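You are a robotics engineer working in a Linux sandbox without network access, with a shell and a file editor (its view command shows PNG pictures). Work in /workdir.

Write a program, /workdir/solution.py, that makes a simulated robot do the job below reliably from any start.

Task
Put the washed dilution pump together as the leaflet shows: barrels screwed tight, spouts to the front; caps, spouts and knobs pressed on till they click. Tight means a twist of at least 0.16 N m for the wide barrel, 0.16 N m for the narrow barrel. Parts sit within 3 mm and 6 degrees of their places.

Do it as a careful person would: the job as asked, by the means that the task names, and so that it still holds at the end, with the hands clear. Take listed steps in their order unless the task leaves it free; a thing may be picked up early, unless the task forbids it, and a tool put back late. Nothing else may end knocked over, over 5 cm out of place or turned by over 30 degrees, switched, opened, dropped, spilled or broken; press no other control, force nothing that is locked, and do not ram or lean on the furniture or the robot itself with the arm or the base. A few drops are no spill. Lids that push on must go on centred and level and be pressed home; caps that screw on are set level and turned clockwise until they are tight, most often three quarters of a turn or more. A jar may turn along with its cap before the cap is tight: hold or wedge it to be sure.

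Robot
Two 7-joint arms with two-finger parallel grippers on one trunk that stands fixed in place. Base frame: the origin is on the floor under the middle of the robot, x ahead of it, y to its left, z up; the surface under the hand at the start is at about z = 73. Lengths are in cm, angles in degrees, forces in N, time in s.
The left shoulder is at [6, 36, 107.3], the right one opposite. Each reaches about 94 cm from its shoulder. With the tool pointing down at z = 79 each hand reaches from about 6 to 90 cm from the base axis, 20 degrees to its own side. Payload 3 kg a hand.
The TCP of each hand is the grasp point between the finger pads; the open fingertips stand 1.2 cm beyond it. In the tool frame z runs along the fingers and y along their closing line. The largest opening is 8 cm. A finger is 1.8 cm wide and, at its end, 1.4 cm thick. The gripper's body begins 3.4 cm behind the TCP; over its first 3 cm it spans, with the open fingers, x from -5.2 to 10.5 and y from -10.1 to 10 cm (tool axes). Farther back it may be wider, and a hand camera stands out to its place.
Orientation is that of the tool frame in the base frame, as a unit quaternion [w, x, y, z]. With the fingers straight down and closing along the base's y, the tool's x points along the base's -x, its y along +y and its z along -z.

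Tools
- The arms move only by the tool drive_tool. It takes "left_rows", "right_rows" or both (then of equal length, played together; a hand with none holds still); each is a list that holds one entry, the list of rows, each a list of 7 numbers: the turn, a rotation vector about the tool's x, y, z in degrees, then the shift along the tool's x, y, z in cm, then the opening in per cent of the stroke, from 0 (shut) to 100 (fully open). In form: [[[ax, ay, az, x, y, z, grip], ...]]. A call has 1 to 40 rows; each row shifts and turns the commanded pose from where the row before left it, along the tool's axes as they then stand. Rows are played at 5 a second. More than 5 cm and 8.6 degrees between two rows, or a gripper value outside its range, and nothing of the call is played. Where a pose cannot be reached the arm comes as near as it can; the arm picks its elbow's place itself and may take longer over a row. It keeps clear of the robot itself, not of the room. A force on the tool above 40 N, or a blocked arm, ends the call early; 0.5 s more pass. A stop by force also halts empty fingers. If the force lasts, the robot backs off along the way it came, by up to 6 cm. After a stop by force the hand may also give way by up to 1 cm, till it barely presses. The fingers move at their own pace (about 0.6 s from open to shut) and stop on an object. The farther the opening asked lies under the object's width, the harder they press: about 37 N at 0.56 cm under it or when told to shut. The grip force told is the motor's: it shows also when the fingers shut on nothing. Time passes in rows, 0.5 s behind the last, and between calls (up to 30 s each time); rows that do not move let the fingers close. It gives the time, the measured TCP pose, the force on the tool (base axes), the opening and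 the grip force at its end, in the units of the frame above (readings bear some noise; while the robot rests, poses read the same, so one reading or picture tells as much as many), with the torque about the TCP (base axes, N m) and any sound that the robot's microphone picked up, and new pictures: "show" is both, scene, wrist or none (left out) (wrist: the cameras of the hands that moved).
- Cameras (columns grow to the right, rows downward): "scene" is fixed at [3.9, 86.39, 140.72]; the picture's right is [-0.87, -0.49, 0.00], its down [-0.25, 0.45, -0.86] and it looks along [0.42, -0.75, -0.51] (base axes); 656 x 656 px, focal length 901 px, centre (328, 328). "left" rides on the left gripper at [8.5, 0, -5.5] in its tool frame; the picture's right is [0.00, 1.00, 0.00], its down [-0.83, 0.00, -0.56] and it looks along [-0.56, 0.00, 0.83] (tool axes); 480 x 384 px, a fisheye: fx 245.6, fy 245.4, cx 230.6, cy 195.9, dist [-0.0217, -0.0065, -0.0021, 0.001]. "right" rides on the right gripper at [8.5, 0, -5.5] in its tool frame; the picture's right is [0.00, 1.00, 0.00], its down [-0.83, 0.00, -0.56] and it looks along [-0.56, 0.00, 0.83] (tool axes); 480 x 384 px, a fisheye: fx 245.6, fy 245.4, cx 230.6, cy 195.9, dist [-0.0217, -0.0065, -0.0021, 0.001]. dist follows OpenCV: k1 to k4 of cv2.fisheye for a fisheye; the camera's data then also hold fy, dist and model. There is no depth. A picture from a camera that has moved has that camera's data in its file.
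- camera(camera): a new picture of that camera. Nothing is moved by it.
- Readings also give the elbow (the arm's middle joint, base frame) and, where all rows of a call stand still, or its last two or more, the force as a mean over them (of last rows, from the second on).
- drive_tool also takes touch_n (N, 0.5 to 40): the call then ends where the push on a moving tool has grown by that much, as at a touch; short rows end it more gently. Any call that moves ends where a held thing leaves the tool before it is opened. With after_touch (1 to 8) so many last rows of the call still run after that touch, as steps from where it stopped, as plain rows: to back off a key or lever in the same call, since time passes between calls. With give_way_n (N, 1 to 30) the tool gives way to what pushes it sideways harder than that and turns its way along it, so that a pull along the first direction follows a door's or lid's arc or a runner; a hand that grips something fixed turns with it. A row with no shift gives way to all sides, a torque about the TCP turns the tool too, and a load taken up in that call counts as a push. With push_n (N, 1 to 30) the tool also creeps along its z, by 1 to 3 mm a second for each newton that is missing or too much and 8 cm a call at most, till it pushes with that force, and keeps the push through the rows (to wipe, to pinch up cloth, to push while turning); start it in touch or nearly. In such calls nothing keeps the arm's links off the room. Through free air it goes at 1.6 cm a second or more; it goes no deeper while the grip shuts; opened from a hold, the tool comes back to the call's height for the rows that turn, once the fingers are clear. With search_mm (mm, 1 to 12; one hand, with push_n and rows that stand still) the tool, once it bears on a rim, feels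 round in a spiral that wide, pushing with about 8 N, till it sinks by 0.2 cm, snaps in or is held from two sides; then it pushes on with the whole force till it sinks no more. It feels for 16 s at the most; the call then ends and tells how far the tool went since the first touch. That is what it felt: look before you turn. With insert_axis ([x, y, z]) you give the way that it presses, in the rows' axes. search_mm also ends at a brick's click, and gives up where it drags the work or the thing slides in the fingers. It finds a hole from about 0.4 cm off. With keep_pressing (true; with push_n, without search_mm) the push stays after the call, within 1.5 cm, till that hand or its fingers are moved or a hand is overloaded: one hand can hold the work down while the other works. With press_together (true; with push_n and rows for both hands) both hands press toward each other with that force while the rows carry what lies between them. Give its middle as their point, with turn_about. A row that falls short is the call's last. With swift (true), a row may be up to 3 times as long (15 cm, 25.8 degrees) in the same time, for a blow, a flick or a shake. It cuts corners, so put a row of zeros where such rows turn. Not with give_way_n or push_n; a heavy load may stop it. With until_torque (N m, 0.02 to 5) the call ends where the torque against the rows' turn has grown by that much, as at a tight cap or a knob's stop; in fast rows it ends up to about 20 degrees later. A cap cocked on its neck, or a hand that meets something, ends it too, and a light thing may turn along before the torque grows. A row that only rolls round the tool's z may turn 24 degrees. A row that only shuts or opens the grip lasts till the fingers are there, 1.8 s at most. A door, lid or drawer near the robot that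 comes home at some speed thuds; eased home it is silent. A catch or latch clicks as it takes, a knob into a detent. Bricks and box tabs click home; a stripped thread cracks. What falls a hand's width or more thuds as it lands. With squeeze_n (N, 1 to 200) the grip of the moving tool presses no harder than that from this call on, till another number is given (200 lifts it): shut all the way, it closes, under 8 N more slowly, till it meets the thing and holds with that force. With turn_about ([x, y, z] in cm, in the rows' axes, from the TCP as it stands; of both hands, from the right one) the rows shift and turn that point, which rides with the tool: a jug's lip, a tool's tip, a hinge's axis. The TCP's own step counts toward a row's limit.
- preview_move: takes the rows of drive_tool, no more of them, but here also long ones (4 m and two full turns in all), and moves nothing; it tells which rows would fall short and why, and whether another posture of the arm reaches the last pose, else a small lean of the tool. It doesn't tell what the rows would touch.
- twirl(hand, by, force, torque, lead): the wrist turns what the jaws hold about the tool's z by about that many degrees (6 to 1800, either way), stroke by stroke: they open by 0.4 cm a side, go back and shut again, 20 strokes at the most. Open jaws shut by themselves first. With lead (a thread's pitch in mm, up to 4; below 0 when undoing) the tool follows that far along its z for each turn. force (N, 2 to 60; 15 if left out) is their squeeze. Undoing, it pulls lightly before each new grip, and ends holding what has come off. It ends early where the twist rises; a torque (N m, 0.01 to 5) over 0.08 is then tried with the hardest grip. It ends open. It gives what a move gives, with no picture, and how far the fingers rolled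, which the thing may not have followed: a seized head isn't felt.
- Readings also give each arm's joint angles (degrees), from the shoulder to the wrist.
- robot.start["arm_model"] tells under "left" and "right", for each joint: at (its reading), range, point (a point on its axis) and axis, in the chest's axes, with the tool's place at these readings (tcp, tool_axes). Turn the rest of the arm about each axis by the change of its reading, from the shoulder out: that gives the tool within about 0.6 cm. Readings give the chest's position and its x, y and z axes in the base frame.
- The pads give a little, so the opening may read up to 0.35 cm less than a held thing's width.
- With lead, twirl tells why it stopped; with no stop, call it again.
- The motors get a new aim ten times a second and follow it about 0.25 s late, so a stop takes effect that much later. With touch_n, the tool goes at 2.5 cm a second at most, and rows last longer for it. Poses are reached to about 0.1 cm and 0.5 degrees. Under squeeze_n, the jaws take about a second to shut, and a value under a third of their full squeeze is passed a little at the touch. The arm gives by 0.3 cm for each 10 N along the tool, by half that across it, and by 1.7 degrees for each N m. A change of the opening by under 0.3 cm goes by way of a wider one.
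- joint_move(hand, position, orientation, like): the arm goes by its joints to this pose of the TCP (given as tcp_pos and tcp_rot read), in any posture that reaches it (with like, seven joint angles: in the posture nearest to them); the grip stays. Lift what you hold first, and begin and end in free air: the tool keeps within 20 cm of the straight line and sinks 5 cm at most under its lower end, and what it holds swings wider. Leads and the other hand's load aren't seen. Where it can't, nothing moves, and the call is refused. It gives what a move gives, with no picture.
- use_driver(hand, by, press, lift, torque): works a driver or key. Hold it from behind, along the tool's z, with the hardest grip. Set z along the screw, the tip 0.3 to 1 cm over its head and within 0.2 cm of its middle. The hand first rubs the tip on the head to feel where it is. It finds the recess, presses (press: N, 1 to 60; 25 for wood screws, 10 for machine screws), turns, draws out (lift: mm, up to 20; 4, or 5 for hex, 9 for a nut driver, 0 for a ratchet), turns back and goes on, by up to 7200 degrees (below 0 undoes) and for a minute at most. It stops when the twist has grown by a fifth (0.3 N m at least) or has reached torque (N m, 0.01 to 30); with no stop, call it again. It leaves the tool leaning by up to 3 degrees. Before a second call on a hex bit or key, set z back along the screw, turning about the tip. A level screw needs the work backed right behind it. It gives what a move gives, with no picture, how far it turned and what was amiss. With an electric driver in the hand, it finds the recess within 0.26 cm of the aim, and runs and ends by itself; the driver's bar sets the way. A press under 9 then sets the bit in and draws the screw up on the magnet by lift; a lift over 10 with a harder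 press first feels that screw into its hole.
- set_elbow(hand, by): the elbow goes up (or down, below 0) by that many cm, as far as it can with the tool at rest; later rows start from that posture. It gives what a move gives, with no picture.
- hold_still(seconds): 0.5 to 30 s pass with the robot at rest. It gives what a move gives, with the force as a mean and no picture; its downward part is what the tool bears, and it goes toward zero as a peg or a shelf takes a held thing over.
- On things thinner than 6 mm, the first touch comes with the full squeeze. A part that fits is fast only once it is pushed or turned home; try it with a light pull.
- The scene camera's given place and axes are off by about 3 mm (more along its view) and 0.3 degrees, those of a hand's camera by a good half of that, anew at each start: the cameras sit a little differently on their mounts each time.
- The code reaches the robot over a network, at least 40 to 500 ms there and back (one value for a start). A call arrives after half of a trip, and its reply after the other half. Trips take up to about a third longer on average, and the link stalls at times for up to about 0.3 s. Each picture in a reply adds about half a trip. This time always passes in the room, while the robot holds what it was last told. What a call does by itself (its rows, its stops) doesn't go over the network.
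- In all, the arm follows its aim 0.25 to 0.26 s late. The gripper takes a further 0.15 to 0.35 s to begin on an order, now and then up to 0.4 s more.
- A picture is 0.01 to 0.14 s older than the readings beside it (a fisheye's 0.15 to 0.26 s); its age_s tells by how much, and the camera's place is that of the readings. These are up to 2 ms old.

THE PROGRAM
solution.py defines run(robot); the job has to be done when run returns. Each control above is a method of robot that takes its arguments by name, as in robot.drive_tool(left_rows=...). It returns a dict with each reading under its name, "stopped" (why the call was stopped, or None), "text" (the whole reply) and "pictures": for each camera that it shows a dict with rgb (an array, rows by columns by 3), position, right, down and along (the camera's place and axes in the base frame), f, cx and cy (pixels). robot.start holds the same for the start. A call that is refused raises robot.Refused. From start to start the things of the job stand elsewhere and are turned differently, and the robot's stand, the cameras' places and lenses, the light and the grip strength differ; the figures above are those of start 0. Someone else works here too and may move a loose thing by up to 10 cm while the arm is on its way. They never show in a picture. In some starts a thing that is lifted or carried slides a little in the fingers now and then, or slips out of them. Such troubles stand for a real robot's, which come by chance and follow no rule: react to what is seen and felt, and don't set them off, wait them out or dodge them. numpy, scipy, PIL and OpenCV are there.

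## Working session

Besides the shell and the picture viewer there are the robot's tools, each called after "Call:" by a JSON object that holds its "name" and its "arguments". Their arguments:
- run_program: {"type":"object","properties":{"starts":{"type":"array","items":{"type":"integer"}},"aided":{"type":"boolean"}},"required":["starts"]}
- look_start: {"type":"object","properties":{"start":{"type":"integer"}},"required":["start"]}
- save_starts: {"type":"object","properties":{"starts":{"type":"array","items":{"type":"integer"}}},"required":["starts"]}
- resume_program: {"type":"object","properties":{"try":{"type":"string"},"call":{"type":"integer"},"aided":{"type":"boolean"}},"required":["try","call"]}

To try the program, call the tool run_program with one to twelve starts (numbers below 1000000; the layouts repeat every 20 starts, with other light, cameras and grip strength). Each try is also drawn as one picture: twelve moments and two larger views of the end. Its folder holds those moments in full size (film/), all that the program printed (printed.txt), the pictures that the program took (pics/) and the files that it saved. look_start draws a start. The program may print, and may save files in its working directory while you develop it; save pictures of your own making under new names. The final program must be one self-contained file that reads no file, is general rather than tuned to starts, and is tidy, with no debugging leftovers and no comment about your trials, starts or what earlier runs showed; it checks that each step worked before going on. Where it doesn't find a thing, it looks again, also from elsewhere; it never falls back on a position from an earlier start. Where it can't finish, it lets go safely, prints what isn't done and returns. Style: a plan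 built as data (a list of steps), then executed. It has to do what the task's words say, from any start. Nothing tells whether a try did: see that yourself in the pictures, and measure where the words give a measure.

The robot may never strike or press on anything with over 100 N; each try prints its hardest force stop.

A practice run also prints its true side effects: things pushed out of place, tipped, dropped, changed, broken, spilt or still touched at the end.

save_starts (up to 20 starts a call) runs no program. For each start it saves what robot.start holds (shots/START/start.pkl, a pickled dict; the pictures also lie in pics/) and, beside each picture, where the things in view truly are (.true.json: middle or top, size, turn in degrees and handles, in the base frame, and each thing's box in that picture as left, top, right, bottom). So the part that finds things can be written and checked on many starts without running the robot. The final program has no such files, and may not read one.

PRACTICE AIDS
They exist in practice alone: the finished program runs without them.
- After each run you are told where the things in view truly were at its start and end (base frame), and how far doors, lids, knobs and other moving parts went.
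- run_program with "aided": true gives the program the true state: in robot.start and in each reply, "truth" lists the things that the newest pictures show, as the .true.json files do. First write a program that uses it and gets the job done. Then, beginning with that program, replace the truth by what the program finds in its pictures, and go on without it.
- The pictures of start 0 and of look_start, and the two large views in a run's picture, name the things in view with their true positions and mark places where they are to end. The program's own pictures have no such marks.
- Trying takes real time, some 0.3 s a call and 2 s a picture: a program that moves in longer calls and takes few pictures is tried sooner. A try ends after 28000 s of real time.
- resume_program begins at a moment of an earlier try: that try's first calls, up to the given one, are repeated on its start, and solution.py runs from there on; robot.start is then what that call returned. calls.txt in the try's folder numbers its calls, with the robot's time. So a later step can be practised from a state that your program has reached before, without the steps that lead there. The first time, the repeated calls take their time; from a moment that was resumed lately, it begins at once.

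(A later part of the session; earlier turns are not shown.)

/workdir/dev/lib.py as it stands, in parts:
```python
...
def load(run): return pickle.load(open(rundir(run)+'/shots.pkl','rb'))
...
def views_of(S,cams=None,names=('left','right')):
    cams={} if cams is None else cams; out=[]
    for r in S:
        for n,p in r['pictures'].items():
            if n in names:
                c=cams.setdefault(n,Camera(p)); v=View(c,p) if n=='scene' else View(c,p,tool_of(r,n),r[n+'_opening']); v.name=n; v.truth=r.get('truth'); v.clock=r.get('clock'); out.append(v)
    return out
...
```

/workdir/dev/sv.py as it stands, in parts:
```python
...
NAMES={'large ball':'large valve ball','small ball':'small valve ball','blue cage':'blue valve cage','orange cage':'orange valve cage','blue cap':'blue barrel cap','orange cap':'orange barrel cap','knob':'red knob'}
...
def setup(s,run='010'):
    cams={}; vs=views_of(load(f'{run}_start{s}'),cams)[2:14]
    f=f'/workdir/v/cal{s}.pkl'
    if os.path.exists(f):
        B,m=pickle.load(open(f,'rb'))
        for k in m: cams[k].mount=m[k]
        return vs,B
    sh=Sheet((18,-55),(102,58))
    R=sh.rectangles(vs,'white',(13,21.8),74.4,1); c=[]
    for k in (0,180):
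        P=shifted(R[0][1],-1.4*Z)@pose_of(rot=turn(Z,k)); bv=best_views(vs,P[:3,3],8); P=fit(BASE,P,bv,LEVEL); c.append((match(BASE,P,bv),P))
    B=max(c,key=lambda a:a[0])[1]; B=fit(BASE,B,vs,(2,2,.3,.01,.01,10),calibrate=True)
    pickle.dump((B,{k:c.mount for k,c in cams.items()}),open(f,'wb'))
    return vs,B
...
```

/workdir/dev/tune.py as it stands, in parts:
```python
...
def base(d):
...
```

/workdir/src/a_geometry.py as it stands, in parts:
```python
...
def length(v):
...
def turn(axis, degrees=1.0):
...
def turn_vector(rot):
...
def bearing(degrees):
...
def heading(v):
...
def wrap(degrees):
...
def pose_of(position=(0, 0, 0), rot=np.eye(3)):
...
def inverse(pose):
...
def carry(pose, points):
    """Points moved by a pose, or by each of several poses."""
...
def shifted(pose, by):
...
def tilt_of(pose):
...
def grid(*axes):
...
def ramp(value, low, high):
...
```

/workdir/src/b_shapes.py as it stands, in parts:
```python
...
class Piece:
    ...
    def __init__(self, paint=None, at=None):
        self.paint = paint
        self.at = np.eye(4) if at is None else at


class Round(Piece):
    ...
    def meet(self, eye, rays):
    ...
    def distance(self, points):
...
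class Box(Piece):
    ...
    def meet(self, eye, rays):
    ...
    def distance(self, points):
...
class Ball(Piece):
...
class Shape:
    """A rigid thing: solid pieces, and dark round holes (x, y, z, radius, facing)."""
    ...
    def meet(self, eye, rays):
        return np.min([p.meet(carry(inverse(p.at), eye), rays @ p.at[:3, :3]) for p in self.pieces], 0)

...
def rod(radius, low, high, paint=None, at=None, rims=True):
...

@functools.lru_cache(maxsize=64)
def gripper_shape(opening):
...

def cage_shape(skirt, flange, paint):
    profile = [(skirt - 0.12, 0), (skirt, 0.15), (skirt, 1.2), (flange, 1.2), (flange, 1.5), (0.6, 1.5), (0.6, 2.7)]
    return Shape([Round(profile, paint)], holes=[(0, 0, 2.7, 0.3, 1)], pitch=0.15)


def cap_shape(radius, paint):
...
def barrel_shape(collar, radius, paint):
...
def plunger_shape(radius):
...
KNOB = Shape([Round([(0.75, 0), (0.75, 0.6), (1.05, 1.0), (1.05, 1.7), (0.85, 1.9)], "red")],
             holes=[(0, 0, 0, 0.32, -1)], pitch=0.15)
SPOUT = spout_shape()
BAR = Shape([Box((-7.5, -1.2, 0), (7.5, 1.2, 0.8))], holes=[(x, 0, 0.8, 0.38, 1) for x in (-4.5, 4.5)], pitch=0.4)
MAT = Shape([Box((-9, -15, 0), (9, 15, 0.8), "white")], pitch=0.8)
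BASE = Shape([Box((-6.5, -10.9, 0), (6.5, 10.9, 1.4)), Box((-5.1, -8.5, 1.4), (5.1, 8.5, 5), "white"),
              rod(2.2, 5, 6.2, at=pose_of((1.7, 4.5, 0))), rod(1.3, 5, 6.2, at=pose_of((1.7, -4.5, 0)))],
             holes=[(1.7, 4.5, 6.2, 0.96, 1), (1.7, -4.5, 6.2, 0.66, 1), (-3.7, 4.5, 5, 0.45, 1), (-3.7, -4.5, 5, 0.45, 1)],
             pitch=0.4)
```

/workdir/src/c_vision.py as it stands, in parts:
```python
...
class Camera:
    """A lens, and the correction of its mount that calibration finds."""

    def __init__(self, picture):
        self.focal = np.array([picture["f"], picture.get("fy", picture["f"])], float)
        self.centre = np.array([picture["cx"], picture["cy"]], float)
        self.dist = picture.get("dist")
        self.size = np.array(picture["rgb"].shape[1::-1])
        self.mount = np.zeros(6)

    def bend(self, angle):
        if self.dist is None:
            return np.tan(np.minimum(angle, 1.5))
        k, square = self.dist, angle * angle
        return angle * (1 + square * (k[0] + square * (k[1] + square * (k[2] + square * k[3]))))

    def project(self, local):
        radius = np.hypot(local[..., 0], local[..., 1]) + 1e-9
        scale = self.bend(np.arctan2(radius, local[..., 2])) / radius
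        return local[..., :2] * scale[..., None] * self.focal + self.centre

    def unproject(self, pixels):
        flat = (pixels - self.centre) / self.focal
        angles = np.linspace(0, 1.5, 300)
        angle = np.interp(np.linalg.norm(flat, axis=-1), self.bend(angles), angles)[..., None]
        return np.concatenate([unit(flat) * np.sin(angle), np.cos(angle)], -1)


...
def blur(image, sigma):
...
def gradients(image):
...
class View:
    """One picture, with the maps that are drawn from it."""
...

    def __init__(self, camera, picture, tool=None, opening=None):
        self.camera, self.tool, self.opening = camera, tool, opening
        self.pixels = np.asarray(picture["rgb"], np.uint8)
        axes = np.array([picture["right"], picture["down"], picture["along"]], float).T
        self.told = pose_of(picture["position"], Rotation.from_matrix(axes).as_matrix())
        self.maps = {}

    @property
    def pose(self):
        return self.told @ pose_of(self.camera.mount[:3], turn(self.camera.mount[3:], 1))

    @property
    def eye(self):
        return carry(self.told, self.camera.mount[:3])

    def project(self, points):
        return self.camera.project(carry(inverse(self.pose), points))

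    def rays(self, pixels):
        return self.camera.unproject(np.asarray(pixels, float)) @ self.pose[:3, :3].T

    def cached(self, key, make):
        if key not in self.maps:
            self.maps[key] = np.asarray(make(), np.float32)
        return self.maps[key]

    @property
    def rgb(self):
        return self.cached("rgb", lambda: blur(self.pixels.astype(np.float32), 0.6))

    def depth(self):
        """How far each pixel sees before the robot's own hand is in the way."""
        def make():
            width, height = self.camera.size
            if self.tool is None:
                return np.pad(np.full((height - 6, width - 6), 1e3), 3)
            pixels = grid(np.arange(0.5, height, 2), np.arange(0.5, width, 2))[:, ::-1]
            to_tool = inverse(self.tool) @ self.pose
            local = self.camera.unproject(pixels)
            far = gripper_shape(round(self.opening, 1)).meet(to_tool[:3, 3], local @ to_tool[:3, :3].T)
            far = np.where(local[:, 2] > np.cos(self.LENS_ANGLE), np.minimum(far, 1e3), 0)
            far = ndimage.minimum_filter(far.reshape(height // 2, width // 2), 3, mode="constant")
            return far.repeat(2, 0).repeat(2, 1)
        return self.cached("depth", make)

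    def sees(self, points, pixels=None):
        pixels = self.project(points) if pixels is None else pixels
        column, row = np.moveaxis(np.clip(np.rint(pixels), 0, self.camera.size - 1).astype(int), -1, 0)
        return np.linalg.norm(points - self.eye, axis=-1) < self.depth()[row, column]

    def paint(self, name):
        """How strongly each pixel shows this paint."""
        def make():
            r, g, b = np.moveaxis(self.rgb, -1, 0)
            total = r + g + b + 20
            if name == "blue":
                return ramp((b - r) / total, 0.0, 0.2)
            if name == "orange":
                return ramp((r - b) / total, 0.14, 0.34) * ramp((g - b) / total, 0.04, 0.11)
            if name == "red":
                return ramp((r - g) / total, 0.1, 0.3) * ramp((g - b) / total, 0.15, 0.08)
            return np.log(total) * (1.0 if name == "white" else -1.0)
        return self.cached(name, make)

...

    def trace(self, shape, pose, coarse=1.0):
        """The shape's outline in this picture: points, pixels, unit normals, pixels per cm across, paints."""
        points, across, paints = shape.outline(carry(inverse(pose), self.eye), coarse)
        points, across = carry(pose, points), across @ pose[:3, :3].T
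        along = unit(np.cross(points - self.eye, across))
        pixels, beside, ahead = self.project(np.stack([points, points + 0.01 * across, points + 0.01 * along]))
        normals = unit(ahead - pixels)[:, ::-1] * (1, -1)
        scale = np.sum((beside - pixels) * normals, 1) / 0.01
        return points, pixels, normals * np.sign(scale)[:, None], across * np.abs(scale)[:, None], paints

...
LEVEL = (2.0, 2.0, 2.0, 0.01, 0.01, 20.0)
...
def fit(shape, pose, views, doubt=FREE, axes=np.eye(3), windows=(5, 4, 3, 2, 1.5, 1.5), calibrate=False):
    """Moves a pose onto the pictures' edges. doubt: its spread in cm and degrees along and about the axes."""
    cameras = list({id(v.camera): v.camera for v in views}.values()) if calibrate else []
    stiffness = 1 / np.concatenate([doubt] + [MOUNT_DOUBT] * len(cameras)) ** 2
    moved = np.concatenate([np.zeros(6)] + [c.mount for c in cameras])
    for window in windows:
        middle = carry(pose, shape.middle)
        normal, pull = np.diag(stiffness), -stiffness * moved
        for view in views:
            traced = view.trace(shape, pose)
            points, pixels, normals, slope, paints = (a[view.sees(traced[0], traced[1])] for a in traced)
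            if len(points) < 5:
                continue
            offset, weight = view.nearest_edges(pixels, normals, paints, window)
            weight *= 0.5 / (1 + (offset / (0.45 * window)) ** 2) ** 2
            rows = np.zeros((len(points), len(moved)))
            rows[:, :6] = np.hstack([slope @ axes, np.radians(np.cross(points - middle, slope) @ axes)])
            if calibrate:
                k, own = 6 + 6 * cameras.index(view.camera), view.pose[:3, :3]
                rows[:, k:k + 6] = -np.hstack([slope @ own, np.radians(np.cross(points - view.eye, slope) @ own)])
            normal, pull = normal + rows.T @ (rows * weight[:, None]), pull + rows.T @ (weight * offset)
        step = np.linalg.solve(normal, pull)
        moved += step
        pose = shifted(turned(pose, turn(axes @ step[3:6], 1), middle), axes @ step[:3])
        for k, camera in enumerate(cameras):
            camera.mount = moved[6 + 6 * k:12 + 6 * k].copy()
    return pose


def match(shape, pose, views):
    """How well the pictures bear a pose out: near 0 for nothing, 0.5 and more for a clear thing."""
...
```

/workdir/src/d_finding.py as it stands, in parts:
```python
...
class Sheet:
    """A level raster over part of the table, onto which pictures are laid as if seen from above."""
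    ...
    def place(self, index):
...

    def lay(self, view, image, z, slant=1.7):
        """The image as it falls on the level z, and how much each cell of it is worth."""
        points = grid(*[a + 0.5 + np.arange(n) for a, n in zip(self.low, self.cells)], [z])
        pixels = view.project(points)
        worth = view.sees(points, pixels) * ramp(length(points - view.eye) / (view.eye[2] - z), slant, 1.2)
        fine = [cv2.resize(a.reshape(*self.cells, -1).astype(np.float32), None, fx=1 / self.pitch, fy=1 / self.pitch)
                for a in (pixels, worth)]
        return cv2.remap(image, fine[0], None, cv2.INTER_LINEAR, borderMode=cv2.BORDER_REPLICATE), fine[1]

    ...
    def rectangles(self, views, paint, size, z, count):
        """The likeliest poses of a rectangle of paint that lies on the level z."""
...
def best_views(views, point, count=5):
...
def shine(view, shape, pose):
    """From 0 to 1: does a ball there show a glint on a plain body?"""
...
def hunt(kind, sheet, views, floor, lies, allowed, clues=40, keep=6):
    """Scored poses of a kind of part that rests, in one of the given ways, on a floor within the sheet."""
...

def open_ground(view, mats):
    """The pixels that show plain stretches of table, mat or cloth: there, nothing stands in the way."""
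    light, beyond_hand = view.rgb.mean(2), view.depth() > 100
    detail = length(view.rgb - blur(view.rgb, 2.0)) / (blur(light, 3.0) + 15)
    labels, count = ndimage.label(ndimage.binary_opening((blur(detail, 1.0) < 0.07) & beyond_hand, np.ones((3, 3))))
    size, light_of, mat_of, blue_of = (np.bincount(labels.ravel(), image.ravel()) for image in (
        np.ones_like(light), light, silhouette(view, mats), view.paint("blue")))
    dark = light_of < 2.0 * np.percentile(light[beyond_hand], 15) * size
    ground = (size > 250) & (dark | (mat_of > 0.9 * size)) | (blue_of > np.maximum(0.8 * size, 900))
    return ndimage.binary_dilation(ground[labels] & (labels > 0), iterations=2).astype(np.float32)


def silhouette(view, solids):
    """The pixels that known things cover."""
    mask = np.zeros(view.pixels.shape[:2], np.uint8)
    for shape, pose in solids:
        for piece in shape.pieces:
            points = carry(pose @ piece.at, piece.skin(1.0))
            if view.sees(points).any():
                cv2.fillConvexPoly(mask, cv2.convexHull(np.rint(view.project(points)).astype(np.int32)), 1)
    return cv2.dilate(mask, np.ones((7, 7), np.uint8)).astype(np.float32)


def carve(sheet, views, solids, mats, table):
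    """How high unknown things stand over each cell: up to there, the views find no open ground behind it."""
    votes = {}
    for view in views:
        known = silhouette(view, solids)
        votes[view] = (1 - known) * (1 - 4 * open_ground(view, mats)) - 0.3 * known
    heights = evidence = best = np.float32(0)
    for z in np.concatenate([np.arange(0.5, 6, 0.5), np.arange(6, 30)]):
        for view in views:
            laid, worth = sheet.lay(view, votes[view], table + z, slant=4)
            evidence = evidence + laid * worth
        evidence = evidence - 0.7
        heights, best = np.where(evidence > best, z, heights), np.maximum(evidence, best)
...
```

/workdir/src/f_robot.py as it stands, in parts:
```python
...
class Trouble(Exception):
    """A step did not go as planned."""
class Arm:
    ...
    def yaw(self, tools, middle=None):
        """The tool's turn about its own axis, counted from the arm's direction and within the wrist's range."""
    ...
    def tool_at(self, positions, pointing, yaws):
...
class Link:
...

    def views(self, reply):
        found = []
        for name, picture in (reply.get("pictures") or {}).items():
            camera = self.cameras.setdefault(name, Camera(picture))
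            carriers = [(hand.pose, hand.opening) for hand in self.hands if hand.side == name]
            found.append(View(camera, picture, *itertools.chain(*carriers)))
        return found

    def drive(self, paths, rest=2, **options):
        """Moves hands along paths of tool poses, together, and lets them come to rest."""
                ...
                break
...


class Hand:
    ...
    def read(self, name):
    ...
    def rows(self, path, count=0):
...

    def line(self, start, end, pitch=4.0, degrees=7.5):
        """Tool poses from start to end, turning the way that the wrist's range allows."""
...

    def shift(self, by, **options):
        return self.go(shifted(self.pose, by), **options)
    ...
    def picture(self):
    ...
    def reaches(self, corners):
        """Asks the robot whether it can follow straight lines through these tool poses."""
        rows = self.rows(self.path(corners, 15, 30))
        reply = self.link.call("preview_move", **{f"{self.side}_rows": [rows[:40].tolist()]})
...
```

View /workdir/v/a.png

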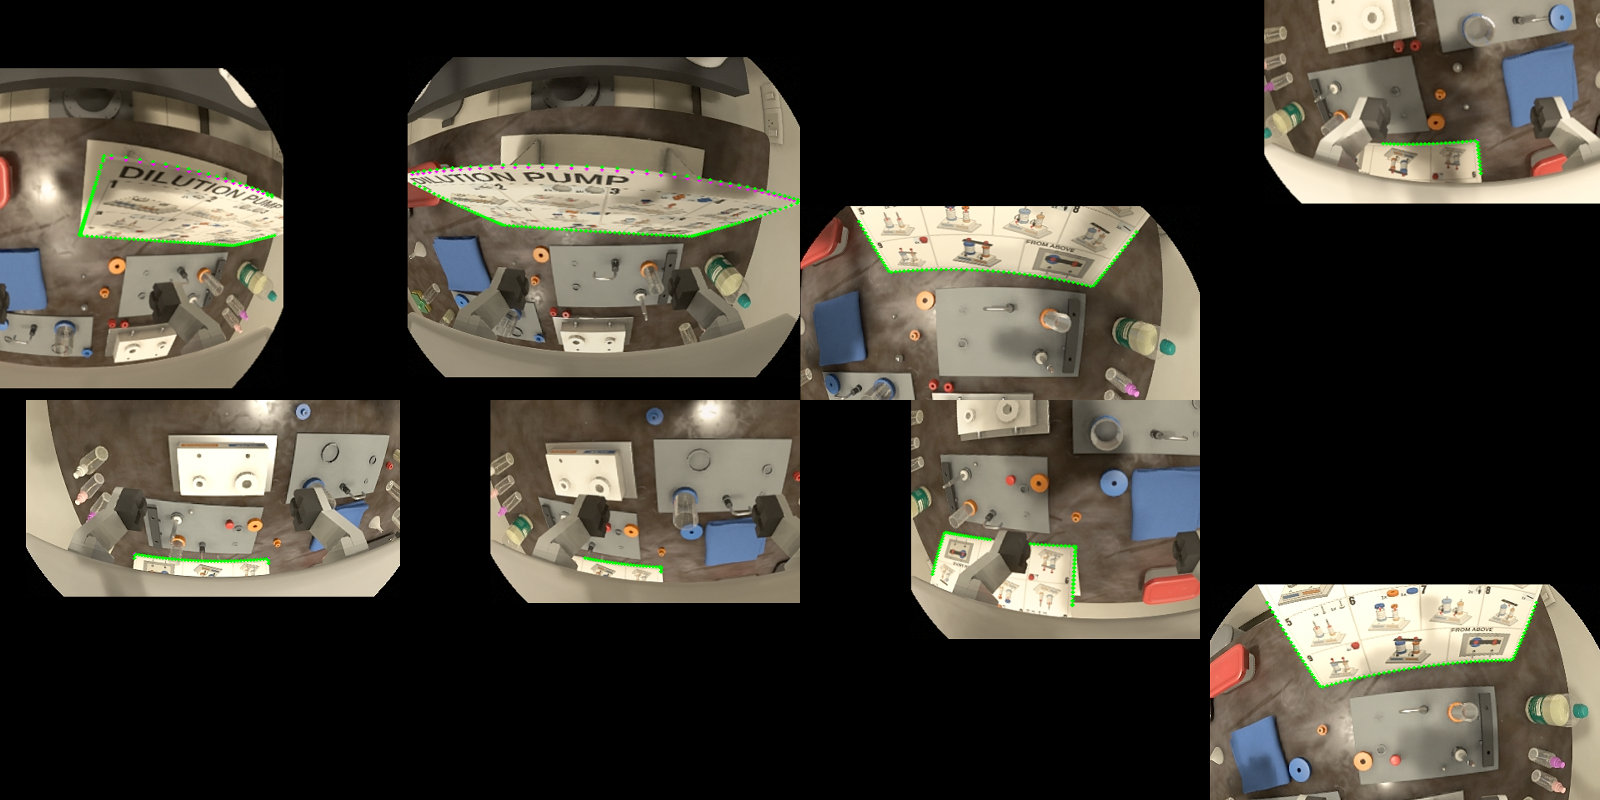

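```bash
cd /workdir && python3 - <<'EOF'
import re
s=open('src/c_vision.py').read()
i=s.index('    def cached('); j=s.index('    def trace')
s=s[:i]+'''    @property
    @functools.lru_cache(maxsize=14)
    def rgb(self):
        return blur(self.pixels.astype(np.float32), 0.6)

    @functools.cached_property
    def depth(self):
        """How far each square of four pixels sees before the robot's own hand is in the way."""
        width, height = self.camera.size
        local = self.camera.unproject(grid(np.arange(0.5, height, 2), np.arange(0.5, width, 2))[:, ::-1])
        to_tool = inverse(self.tool) @ self.pose
        far = gripper_shape(round(self.opening, 1)).meet(to_tool[:3, 3], local @ to_tool[:3, :3].T)
        far = np.where(local[:, 2] > np.cos(self.LENS_ANGLE), np.minimum(far, 1e3), 0).astype(np.float32)
        return ndimage.minimum_filter(far.reshape(-1, (width + 1) // 2), 3, mode="constant")

    def sees(self, points, pixels=None):
        pixels = self.project(points) if pixels is None else pixels
        column, row = np.moveaxis(np.clip(np.rint(pixels), 0, self.camera.size - 1).astype(int) // 2, -1, 0)
        return length(points - self.eye) < self.depth[row, column]

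    @functools.lru_cache(maxsize=24)
    def paint(self, name):
        """How strongly each pixel shows this paint."""
        r, g, b = np.moveaxis(self.rgb, -1, 0)
        total = r + g + b + 20
        if name == "blue":
            return ramp((b - r) / total, 0.0, 0.2)
        if name == "orange":
            return ramp((r - b) / total, 0.14, 0.34) * ramp((g - b) / total, 0.04, 0.11)
        if name == "red":
            return ramp((r - g) / total, 0.1, 0.3) * ramp((g - b) / total, 0.15, 0.08)
        return np.log(total) * (1.0 if name == "white" else -1.0)

    @functools.lru_cache(maxsize=14)
    def edges(self):
        """Doubled-angle direction and strength, from 0 to 1, of the edge at each pixel."""
        gx, gy = np.array(gradients(self.rgb)) / (blur(self.rgb.mean(2), 2) + 15)[..., None]
        xx, yy, xy = (gx * gx).mean(2), (gy * gy).mean(2), (gx * gy).mean(2)
        return np.dstack([xx - yy, 2 * xy, xx + yy]) / (xx + yy + 0.035 ** 2)[..., None]

    @functools.lru_cache(maxsize=40)
    def edge_field(self, name, sigma):
        """Edge directions: signed ones up a paint's slope or, with no paint, doubled angles of any edge."""
        if not name:
            return blur(self.edges()[..., :2], sigma)
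        gx, gy = gradients(blur(self.paint(name), 1.0))
        return blur(np.dstack([gx, gy]) * (self.edges()[..., 2] / np.sqrt(gx * gx + gy * gy + 0.025 ** 2))[..., None], sigma)

'''+s[j:]
s=s.replace("        self.maps = {}\n","").replace("def __init__(self, camera, picture, tool=None, opening=None):","def __init__(self, camera, picture, tool, opening):")
s=s.replace('''        if self.dist is None:
            return np.tan(np.minimum(angle, 1.5))
''','').replace('picture.get("dist")','picture["dist"]').replace('picture.get("fy", picture["f"])','picture["fy"]')
s=s.replace('''        self.mount = np.zeros(6)
''','''        self.mount = (0.0,) * 6
''')
s=s.replace('''    @property
    def pose(self):
        return self.told @ pose_of(self.camera.mount[:3], turn(self.camera.mount[3:], 1))

    @property
    def eye(self):
        return carry(self.told, self.camera.mount[:3])

    def project(self, points):
        return self.camera.project(carry(inverse(self.pose), points))

    def rays(self, pixels):
        return self.camera.unproject(np.asarray(pixels, float)) @ self.pose[:3, :3].T
''','''    @property
    def pose(self):
        return self.told @ self.camera.correction

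    @property
    def eye(self):
        return self.pose[:3, 3]

    def project(self, points):
        pose = self.pose
        return self.camera.project((points - pose[:3, 3]) @ pose[:3, :3])
''').replace("        self.mount = (0.0,) * 6\n","        self.mount, self.correction = np.zeros(6), np.eye(4)\n\n    def correct(self, mount):\n        self.mount, self.correction = np.array(mount), pose_of(mount[:3], turn(mount[3:]))\n")
s=s.replace("camera.mount = moved[6 + 6 * k:12 + 6 * k].copy()","camera.correct(moved[6 + 6 * k:12 + 6 * k])")
s=s.replace('''"""A lens, and''','''"""A hand camera's fisheye lens, and''')
open('src/c_vision.py','w').write(s)

s=open('src/d_finding.py').read()
i=s.index('def open_ground'); j=s.index('def silhouette')
s=s[:i]+'''def open_ground(view, mats):
    """The pixels that show plain stretches of table or mat, and those of blue cloth: nothing stands before them."""
    light = view.rgb.mean(2)
    beyond_hand = cv2.resize(view.depth, light.shape[::-1], interpolation=cv2.INTER_NEAREST) > 100
    detail = length(view.rgb - blur(view.rgb, 2.0)) / (blur(light, 3.0) + 15)
    labels, _ = ndimage.label(ndimage.binary_opening((blur(detail, 1.0) < 0.07) & beyond_hand, np.ones((3, 3))))
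    size, light_of, mat_of, blue_of = (np.bincount(labels.ravel(), image.ravel()) for image in (
        np.ones_like(light), light, silhouette(view, mats), view.paint("blue")))
    dark = light_of < 2.0 * np.percentile(light[beyond_hand], 15) * size
    cloth = blue_of > np.maximum(0.8 * size, 900)
    ground = (size > 250) & (dark | (mat_of > 0.9 * size)) & ~cloth
    return [ndimage.binary_dilation(which[labels] & (labels > 0), iterations=2) for which in (ground, cloth)]


'''+s[j:]
s=s.replace('''        votes[view] = (1 - known) * (1 - 4 * open_ground(view, mats)) - 0.3 * known
''','''        ground, cloth = open_ground(view, mats)
        votes[view] = [np.float32((1 - known) * (1 - 4 * free) - 0.3 * known) for free in (ground, ground | cloth)]
''').replace("sheet.lay(view, votes[view], table + z, slant=4)","sheet.lay(view, votes[view][int(z > 2)], table + z, slant=4)")
s=s.replace('''    def lay(self''','''    @property
    def places(self):
        return self.place(grid(*[np.arange(round(n / self.pitch)) for n in self.cells]))

    def lay(self''')
open('src/d_finding.py','w').write(s)

s=open('src/b_shapes.py').read()
i=s.index('@functools.lru_cache(maxsize=64)'); j=s.index('def cage_shape')
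s=s[:i]+'''def finger_pieces(opening, inset=0.0):
    pieces = []
    for side in (1, -1):
        face = side * opening / 2
        pieces.append(Box((-0.9, face + side * inset, -0.75), (0.9, face + side * 1.5, 1.15)))
        pieces.append(Box((-1.05, face + side * max(0.3, 5 * inset), -2.0), (1.05, face + side * 2.2, -0.6)))
        pieces.append(Box((-1.1, face + side * max(0.3, 5 * inset), -4.0), (1.1, face + side * 2.75, -2.0)))
    return pieces


@functools.lru_cache(maxsize=None)
def gripper_shape(opening):
    """What the hand hides from its own camera, in the tool frame."""
    return Shape([Box((-2.1, -10.2, -10.0), (2.1, 10.2, -3.3))] + finger_pieces(opening, 0.2))


@functools.lru_cache(maxsize=None)
def fingers_shape(opening):
    return Shape(finger_pieces(opening))


HAND = Shape([Box((-2.1, -10.2, -11), (2.1, 10.2, -3.4)), Box((-5.2, -1.8, -9), (3.1, 1.8, -4.5)),
              Box((6.4, -2, -9), (11, 2, -3.8)), Box((2, -0.6, -10.5), (8, 0.6, -5.5)),
              Box((-3, 0, -15.5), (3, 9, -11)), rod(4.6, -22, -9)])


'''+s[j:]
s=s.replace('MAT = Shape','LEAFLET = Shape([Box((0, -21, 0), (0.2, 21, 29.7), "white", pose_of(0.5 * Z, turn(Y, 30)))], pitch=1.0)\nMAT = Shape')
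s=s.replace('''        self.at = np.eye(4) if at is None else at
''','''        self.at = np.eye(4) if at is None else at
        self.back = inverse(self.at)
''').replace('inverse(p.at)','p.back')
open('src/b_shapes.py','w').write(s)
s=open('dev/sv.py').read().replace("cams[k].mount=m[k]","cams[k].correct(m[k])"); open('dev/sv.py','w').write(s)
s=open('dev/lib.py').read().replace("v=View(c,p) if n=='scene' else View(","v=View("); open('dev/lib.py','w').write(s)
s=open('src/f_robot.py').read()
i=s.index('    def views(self, reply)'); j=s.index('    def drive(self')
s=s[:i]+'''    def views(self, reply):
        pictures = reply.get("pictures") or {}
        return [View(self.cameras.setdefault(hand.side, Camera(pictures[hand.side])), pictures[hand.side], hand.pose, hand.opening)
                for hand in self.hands if hand.side in pictures]

'''+s[j:]
i=s.index('    def line(self'); j=s.index('    def shift(self')
s=s[:i]+'''    def line(self, start, end, pitch=4.5, degrees=8.2, eased=True):
        """Tool poses from start to end, turning the way that the wrist's range allows."""
        ends = np.stack([start, end])
        yaws = self.arm.yaw(ends)
        angle = length(turn_vector(start[:3, :3].T @ end[:3, :3]))
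        if angle < 15:
            yaws[1] = yaws[0] + wrap(yaws[1] - yaws[0])
        least = max(1, int(length(end[:3, 3] - start[:3, 3]) / pitch), int(angle / degrees))
        for count in itertools.count(least):
            share = np.linspace(0, 1, count + 1)
            if eased:
                share = share - 0.7 * np.sin(2 * np.pi * share) / (2 * np.pi) * min(1.0, 8 / count)
            poses = self.arm.tool_at(*[np.multiply.outer(1 - share, a) + np.multiply.outer(share, b)
                                       for a, b in (ends[:, :3, 3], ends[:, :3, 2], yaws)])
            steps = inverse(poses[:-1]) @ poses[1:]
            if length(steps[:, :3, 3]).max() <= pitch and length(turn_vector(steps[:, :3, :3])).max() <= degrees:
                return poses[1:]

    def path(self, corners, pitch=4.5):
        """Poses along straight lines through the corners, with a short rest at each."""
        lines = [self.line(a, b, pitch, eased=pitch > 1) for a, b in zip([self.pose, *corners], corners)]
        return np.concatenate([np.concatenate([line, line[-1:]]) for line in lines])[:-1]

    def go(self, *corners, pitch=4.5, **options):
        return self.link.drive({self: self.path(corners, pitch)}, **options)

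'''+s[j:]
s=s.replace("rows = self.rows(self.path(corners, 15, 30))","rows = self.rows(np.concatenate([self.line(a, b, 15, 30, False) for a, b in zip([self.pose, *corners], corners)]))")
open('src/f_robot.py','w').write(s)
EOF
cat > src/e_parts.py <<'EOF'

# ----------------------------------------------------------------------------- the parts

ROUND = tuple(range(0, 360, 15))
DOWN = np.diag([-1.0, 1.0, -1.0])
FROM_ABOVE = (0, 15, -15, 30, -30, 45, -45, 60, -60)
FROM_BELOW = (75, -75, 90, -90, 105, -105, 120, -120, 135, -135, 150, -150, 165, -165, 180)


@dataclass(eq=False)
class Grip:
    """A way to hold a part: the tool's pose in the part's frame, the width there, and the line that the pads meet."""
    tool: np.ndarray
    width: float
    line: np.ndarray
    cost: float

    @property
    def opening(self):
        return min(self.width + 1.3, 7.8)


def grips(width, low, high, height, pitches=FROM_ABOVE, cost=0.0, sides=(0,), x=0.0):
    line = np.linspace((x, 0, low), (x, 0, high), 7)
    return [Grip(pose_of((x, 0, height), turn(Z, side) @ DOWN @ turn(Y, pitch)), width, line, cost + min(abs(pitch), 90) / 15)
            for side in sides for pitch in pitches]


@dataclass(eq=False)
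class Kind:
    """What is known of a kind of part. Its frame stands on its foot, with z up as it sits in the pump."""
    name: str
    shape: Shape
    mark: tuple             # paint, radius and height of the patch by which it is spotted
    grips: list
    lies: tuple = ()        # rotation vectors of the ways it can come to rest, other than upright
    spins: tuple = ROUND    # turns about its z that make no difference to it

    @property
    def is_ball(self):
        return isinstance(self.shape.pieces[0], Ball)

    def resting(self, rot, place):
        """Its pose when it rests, turned so, with its patch over a place on the floor."""
        below = (rot @ (self.mark[2] * Z)) * (1, 1, 0) + (self.shape.skin @ rot[2]).min() * Z
        return pose_of(place - below, rot)

    def attitudes(self, lie):
        rot = turn(lie)
        if self.spins == ROUND and abs(rot[2, 2]) > 0.999:
            return rot[None]
        return turn(Z, np.arange(0, 360, 30 if self.shape.reach < 3.5 else 12)) @ rot

    def squared(self, pose):
        """The same pose of a round part, spun so that its y axis is level."""
        if self.is_ball:
            return pose_of(carry(pose, self.shape.middle) - self.shape.middle)
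        if self.spins != ROUND:
            return pose
        return pose_of(pose[:3, 3], turn(Z, heading(pose[:3, 2])) @ turn(Y, tilt_of(pose)))

    def proof(self, pose, views):
        """How well the pictures bear out that such a part is there."""
        score = match(self.shape, pose, views)
        if self.is_ball:
            score += 0.5 * np.median([shine(view, self.shape, pose) for view in views]) - 0.35
        return score


def tipped(*degrees):
    return tuple(angle * Y for angle in degrees)


def ball_kind(name, radius):
    return Kind(name, Shape([Ball(radius)], pitch=radius / 6), ("glint", 0.3, 1.7 * radius),
                grips(2 * radius, radius, radius, radius + 0.45))


def cage_kind(paint, skirt, flange, lies):
    return Kind(f"{paint} cage", cage_shape(skirt, flange, paint), (paint, flange, 1.5),
                grips(1.2, 1.6, 2.7, 3.05) + grips(2 * flange, 1.2, 1.5, 1.35, FROM_ABOVE + FROM_BELOW, cost=3), lies)


def barrel_kind(name, paint, collar, radius):
    return Kind(name, barrel_shape(collar, radius, paint), (paint, min(collar, 2.0), 1.3),
                grips(2 * radius, 5.5, 8.5, 7.5) + grips(2 * collar, 0, 1.7, 0.85, FROM_BELOW), tipped(18, 92, 180))


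def plunger_kind(name, radius, lying):
    return Kind(name, plunger_shape(radius), ("white", radius, 1.4),
                grips(0.9, 5.5, 7.5, 7.35, FROM_ABOVE + FROM_BELOW[:4]), tipped(18, lying))


def cap_kind(paint, radius):
    return Kind(f"{paint} cap", cap_shape(radius, paint), (paint, radius, 1.0),
                grips(2 * radius, 0, 1.3, 1.3) + grips(2 * radius, 0, 1.3, 0.65, FROM_BELOW), tipped(18, 90, 180))


LARGE_BALL, SMALL_BALL = ball_kind("large ball", 0.9), ball_kind("small ball", 0.6)
BLUE_CAGE = cage_kind("blue", 0.88, 1.55, tipped(18, 58, 128, 180))
ORANGE_CAGE = cage_kind("orange", 0.58, 1.05, tipped(68, 108, 180))
WIDE_BARREL = barrel_kind("wide barrel", "blue", 2.7, 2.42)
NARROW_BARREL = barrel_kind("narrow barrel", "orange", 1.8, 1.45)
WIDE_PLUNGER, NARROW_PLUNGER = plunger_kind("wide plunger", 2.0, 102), plunger_kind("narrow plunger", 1.15, 96)
BLUE_CAP, ORANGE_CAP = cap_kind("blue", 2.7), cap_kind("orange", 1.8)
SPOUT_KIND = Kind("spout", SPOUT, ("dark", 0.75, 2.0), grips(0.6, 4.2, 6.0, 5.6, sides=(0, 180), x=0.3),
                  (90 * X, -90 * X), spins=(0,))
BAR_KIND = Kind("handle bar", BAR, ("dark", 0.4, 0.8), grips(2.4, 0, 0.8, 1.0, FROM_ABOVE[:5]), spins=(0, 180))
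KNOB_KIND = Kind("knob", KNOB, ("red", 1.0, 1.3), grips(2.1, 1.0, 1.7, 1.7, FROM_ABOVE + FROM_BELOW), tipped(83, 140, 180))


@dataclass(eq=False)
class Part:
    kind: Kind
    pose: np.ndarray = None         # None while it is held or lost
    last_seen: np.ndarray = None
    fitted: bool = False
    misses: list = field(default_factory=list)      # tool poses from which it was not got

    @property
    def middle(self):
        return carry(self.pose, self.kind.shape.middle)

EOF
sed -i '/^DOWN = np.diag/d' src/f_robot.py
cat > src/g_world.py <<'EOF'

# ----------------------------------------------------------------------------- what stands on the table

TABLE = 73.0
WORK_AREA = (22, -56), (100, 58)
SURE = 0.36


class World:
    """The pump's base, the mats, the parts, and the heights of everything else."""

    def __init__(self, kinds):
        self.parts = [Part(kind) for kind in kinds]
        self.base, self.table, self.mats = None, TABLE, []
        self.clutter = np.zeros((0, 3))
        self.ground = Sheet((20, -62), (108, 62), 0.5)
        self.heights = None
        self.mirages = []

    def solids(self, without=()):
        return [(BASE, self.base)] + [(part.kind.shape, part.pose) for part in self.parts
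                                      if part.pose is not None and part not in without]

    def obstacles(self, without=()):
        points = np.concatenate([self.clutter] + [carry(pose, shape.skin) for shape, pose in self.solids(without)])
        return points[points[:, 2] > self.table + 0.3]

    def floor(self, points, margin=0.0):
        level = np.full(points.shape[:-1], self.table)
        for _, pose in self.mats:
            level[(np.abs(carry(inverse(pose), points)[..., :2]) < np.array([9, 15]) + margin).all(-1)] = self.table + 0.8
        return level

    def vacant(self, points, without=(), depth=0.0):
        """Whether these points lie outside all known things."""
        points = np.atleast_2d(points)
        return all(shape.distance(carry(inverse(pose), points)).min() > -depth for shape, pose in self.solids(without)
                   if length(points[0] - carry(pose, shape.middle)) < shape.reach + 10)

    def find_base(self, views):
        sheet, found = Sheet(*WORK_AREA), []
        for _, plate in sheet.rectangles(views, "white", (13, 21.8), TABLE + 1.4, 2):
            for side in (0, 180):
                near = best_views(views, plate[:3, 3], 6)
                pose = fit(BASE, plate @ pose_of(-1.4 * Z, turn(Z, side)), near, LEVEL)
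                found.append((match(BASE, pose, near), pose))
        score, pose = max(found, key=lambda item: item[0])
        if score < 0.42:
            raise Trouble("the pump's base is not to be seen")
        self.base = pose
        self.calibrate(views)
        for score, top in sheet.rectangles(views, "white", (18, 30), self.table + 0.8, 2):
            if score > 0.7:
                self.mats.append((MAT, fit(MAT, shifted(top, -0.8 * Z), views, LEVEL, windows=(4, 2, 1.5))))

    def calibrate(self, views):
        """Finds the base's place and how the cameras sit on their mounts, together."""
        start = shifted(self.base, (TABLE - self.base[2, 3]) * Z)
        self.base = fit(BASE, start, views, (2, 2, 0.05, 0.01, 0.01, 10), calibrate=True)
        self.table = self.base[2, 3]

    def candidates(self, kind, sheet, views, lies, floor=None):
        def allowed(spot):
            return self.vacant(spot, depth=-0.25) and not any(k is kind and length(spot - at) < 2 for k, at in self.mirages)

        found = hunt(kind, sheet, views, self.table if floor is None else floor, lies, allowed)
        return [(score, pose) for score, pose in found if self.plausible(kind, pose)]

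    def plausible(self, kind, pose):
        """A loose part neither sinks into anything, nor floats, nor sits within some tall thing."""
        skin, middle = carry(pose, kind.shape.skin), carry(pose, kind.shape.middle)
        on_base = BASE.distance(carry(inverse(self.base), skin)).min() < 0.6
        buried = len(self.clutter) and np.sum((length(self.clutter[:, :2] - middle[:2]) < 0.8) & (self.clutter[:, 2] > self.table + 6)) > 1
        return (self.table - 0.7 < skin[:, 2].min() and (on_base or skin[:, 2].min() < self.table + 2.6)
                and self.vacant(skin, depth=0.4) and self.vacant(middle) and not (kind.is_ball and buried))

    def assign(self, kinds, sheet, views, lies_of, least):
        """Gives the lost parts of these kinds the best places that the pictures show, surest first."""
        lost = [part for part in self.parts if part.pose is None and part.kind in kinds]
        found = [(score, kind, pose) for kind in dict.fromkeys(part.kind for part in lost)
                 for score, pose in self.candidates(kind, sheet, views, lies_of(kind))]
        for score, kind, pose in sorted(found, key=lambda item: -item[0]):
            part = next((part for part in lost if part.kind is kind and part.pose is None), None)
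            if part and score > least and self.plausible(kind, pose):
                part.pose = kind.squared(pose)
                part.last_seen = part.middle

    def find_parts(self, views):
        sheet = Sheet(*WORK_AREA)
        kinds = [part.kind for part in self.parts if not part.kind.is_ball]
        self.assign(kinds, sheet, views, lambda kind: [0 * Z], 0.43)
        self.assign(kinds, sheet, views, lambda kind: [0 * Z, *kind.lies], 0.3)
        if self.heights is None:
            self.map_clutter(views)
        self.assign([LARGE_BALL, SMALL_BALL], sheet, views, lambda kind: [0 * Z], 0.2)

    def map_clutter(self, views):
        heights = carve(self.ground, views, self.solids(), self.mats, self.table)
        places = np.column_stack([self.ground.places, heights.ravel()])
        self.lean_leaflet(places, heights > self.table + 8, views)
        places[places[:, 2] < self.floor(places, 1.5) + 0.8, 2] = self.table
        self.heights = heights = ndimage.grey_opening(places[:, 2].reshape(heights.shape), 2)
        tops = cv2.dilate(heights, np.ones((2, 2), np.uint8), anchor=(0, 0))[::2, ::2]
        feet = cv2.erode(tops, np.ones((3, 3), np.uint8))
        cells = np.argwhere(tops > self.table + 0.5)
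        self.clutter = np.array([(*self.ground.place(2 * cell + 0.5), z) for cell in cells
                                 for z in np.arange(tops[tuple(cell)], feet[tuple(cell)] - 0.1, -1.5)]).reshape(-1, 3)

    def lean_leaflet(self, places, tall, views):
        """Views from above can't see that the leaflet leans back; its outline shows it."""
        labels, count = ndimage.label(tall)
        for label in range(1, count + 1):
            cells = places[labels.ravel() == label]
            if len(cells) < 1200:
                continue
            middle, size, angle = cv2.minAreaRect(cells[:, :2].astype(np.float32))
            back = bearing(angle + (90 if size[0] > size[1] else 0))
            back *= np.sign(back[:2] @ (middle - self.base[:2, 3]))
            guess = pose_of(np.array([*middle, self.table]) - back * min(size) / 2, turn(Z, heading(back)))
            pose = fit(LEAFLET, guess, views, LEVEL, windows=(14, 10, 7, 5, 3, 2))
            if match(LEAFLET, pose, views) > 0.5:
                x, y, _ = carry(inverse(pose), places).T
                near = (np.abs(y) < 24) & (x > -2) & (x < 16)
                places[near, 2] = self.table + (np.abs(y[near]) < 21.5) * ((x[near] + 0.5) * 1.73).clip(0, 26.6)

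    def free_spots(self, without=()):
        """Places on the bare table, with the free room round each."""
        places = np.column_stack([self.ground.places, self.heights.ravel()])
        taken = ((places[:, 2] > self.table) | (self.floor(places) > self.table)).reshape(self.heights.shape)
        for shape, pose in self.solids(without):
            cells = ((carry(pose, shape.skin)[:, :2] - self.ground.low) / self.ground.pitch).astype(int)
            taken[tuple(cells.clip(0, np.array(taken.shape) - 1).T)] = True
        taken[:16] = True
        room = ndimage.distance_transform_edt(~taken) * self.ground.pitch
        return places.reshape(*room.shape, 3)[::4, ::4].reshape(-1, 3), room[::4, ::4].ravel()

EOF
cat > t.py <<'EOF'
import sys; sys.path.insert(0,'dev')
from sv import *
import resource
KINDS=kinds+[SPOUT_KIND,KNOB_KIND]
for s in map(int,sys.argv[1:]):
    vs=views_of(load(f'010_start{s}'))[2:14]; t=time.time()
    W=World(KINDS); W.find_base(vs); t1=time.time(); W.find_parts(vs); print(s,W.base[:3,3],len(W.mats),'t',t1-t,time.time()-t1,len(W.clutter),resource.getrusage(0).ru_maxrss//1000)
    T=start_truth(s); out=[]
    for p in W.parts:
        tc=[x for x in T if x['name']==NAMES.get(p.kind.name,p.kind.name)]
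        if p.pose is None: out.append(p.kind.name+' LOST'); continue
        x=min(tc,key=lambda x:length(x['centre']-p.middle)); out.append(f"{p.kind.name} {length(x['centre']-p.middle):.1f} {tilt_of(p.pose):.0f}/{x['tilt']}")
    print('   ','; '.join(out))
    pickle.dump((W.base,W.mats[0][1],W.mats[1][1],W.clutter,W.heights,[p.pose for p in W.parts]),open(f'v/world{s}.pkl','wb'))
    cv2.imwrite(f'v/h{s}.png',cv2.resize(cv2.applyColorMap((np.sqrt((W.heights-W.table).clip(0)/30)*255).astype(np.uint8)[::-1,::-1].copy(),cv2.COLORMAP_TURBO),None,fx=2,fy=2,interpolation=0))
EOF
export OMP_NUM_THREADS=1 OPENBLAS_NUM_THREADS=1; (python3 t.py 0 2 > o1.txt 2>&1 & python3 t.py 8 18 > o2.txt 2>&1; wait); cat o1.txt o2.txt; python3 mont.py 2 1 v/h0.png v/h2.png v/h8.png v/h18.png
```

```text
0 [52.85 -7.03 73.  ] 2 t 4.635955810546875 26.94501256942749 8453 262
    large ball 0.1 0/0; small ball LOST; blue cage 0.1 0/0; orange cage 0.2 1/0; wide barrel 0.1 0/0; narrow barrel 0.1 0/0; wide plunger 0.1 0/0; narrow plunger 0.1 0/0; blue cap 0.1 1/0; orange cap 0.1 3/0; spout 0.4 1/4; handle bar 0.1 1/0; knob 0.1 2/0; spout 0.8 1/4; knob 0.1 1/180
2 [57.84 -2.07 72.99] 2 t 4.230138778686523 25.224820613861084 6160 275
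    large ball 0.4 0/0; small ball 0.4 0/0; blue cage 0.2 2/0; orange cage 0.1 1/0; wide barrel 25.8 0/0; narrow barrel 0.2 1/0; wide plunger 0.9 1/15; narrow plunger 0.1 1/0; blue cap 0.1 3/0; orange cap 0.1 1/0; spout 0.4 1/4; handle bar 0.1 2/0; knob 0.1 1/0; spout 1.1 3/4; knob 0.1 2/0
8 [52.89 -6.91 72.99] 2 t 4.603944540023804 26.55643653869629 8092 266
    large ball 14.1 0/0; small ball 14.5 0/0; blue cage 0.4 3/128; orange cage 0.2 2/0; wide barrel 0.2 1/0; narrow barrel 0.2 0/0; wide plunger 0.1 1/0; narrow plunger 0.1 0/0; blue cap 0.1 1/0; orange cap 0.2 9/24; spout 0.9 1/4; handle bar 0.1 1/0; knob 0.2 2/0; spout 1.0 4/4; knob 0.1 1/0
18 [82.18 11.96 72.97] 2 t 4.070631980895996 25.07057809829712 8110 276
    large ball 0.2 0/0; small ball 0.2 0/0; blue cage 0.1 1/0; orange cage 0.2 1/0; wide barrel 0.3 1/0; narrow barrel 0.5 1/0; wide plunger 1.1 3/17; narrow plunger 0.1 1/0; blue cap 0.1 1/0; orange cap 0.1 2/0; spout 26.6 1/4; handle bar 0.2 4/0; knob 0.3 6/149; spout 0.2 0/4; knob 0.1 2/180
```

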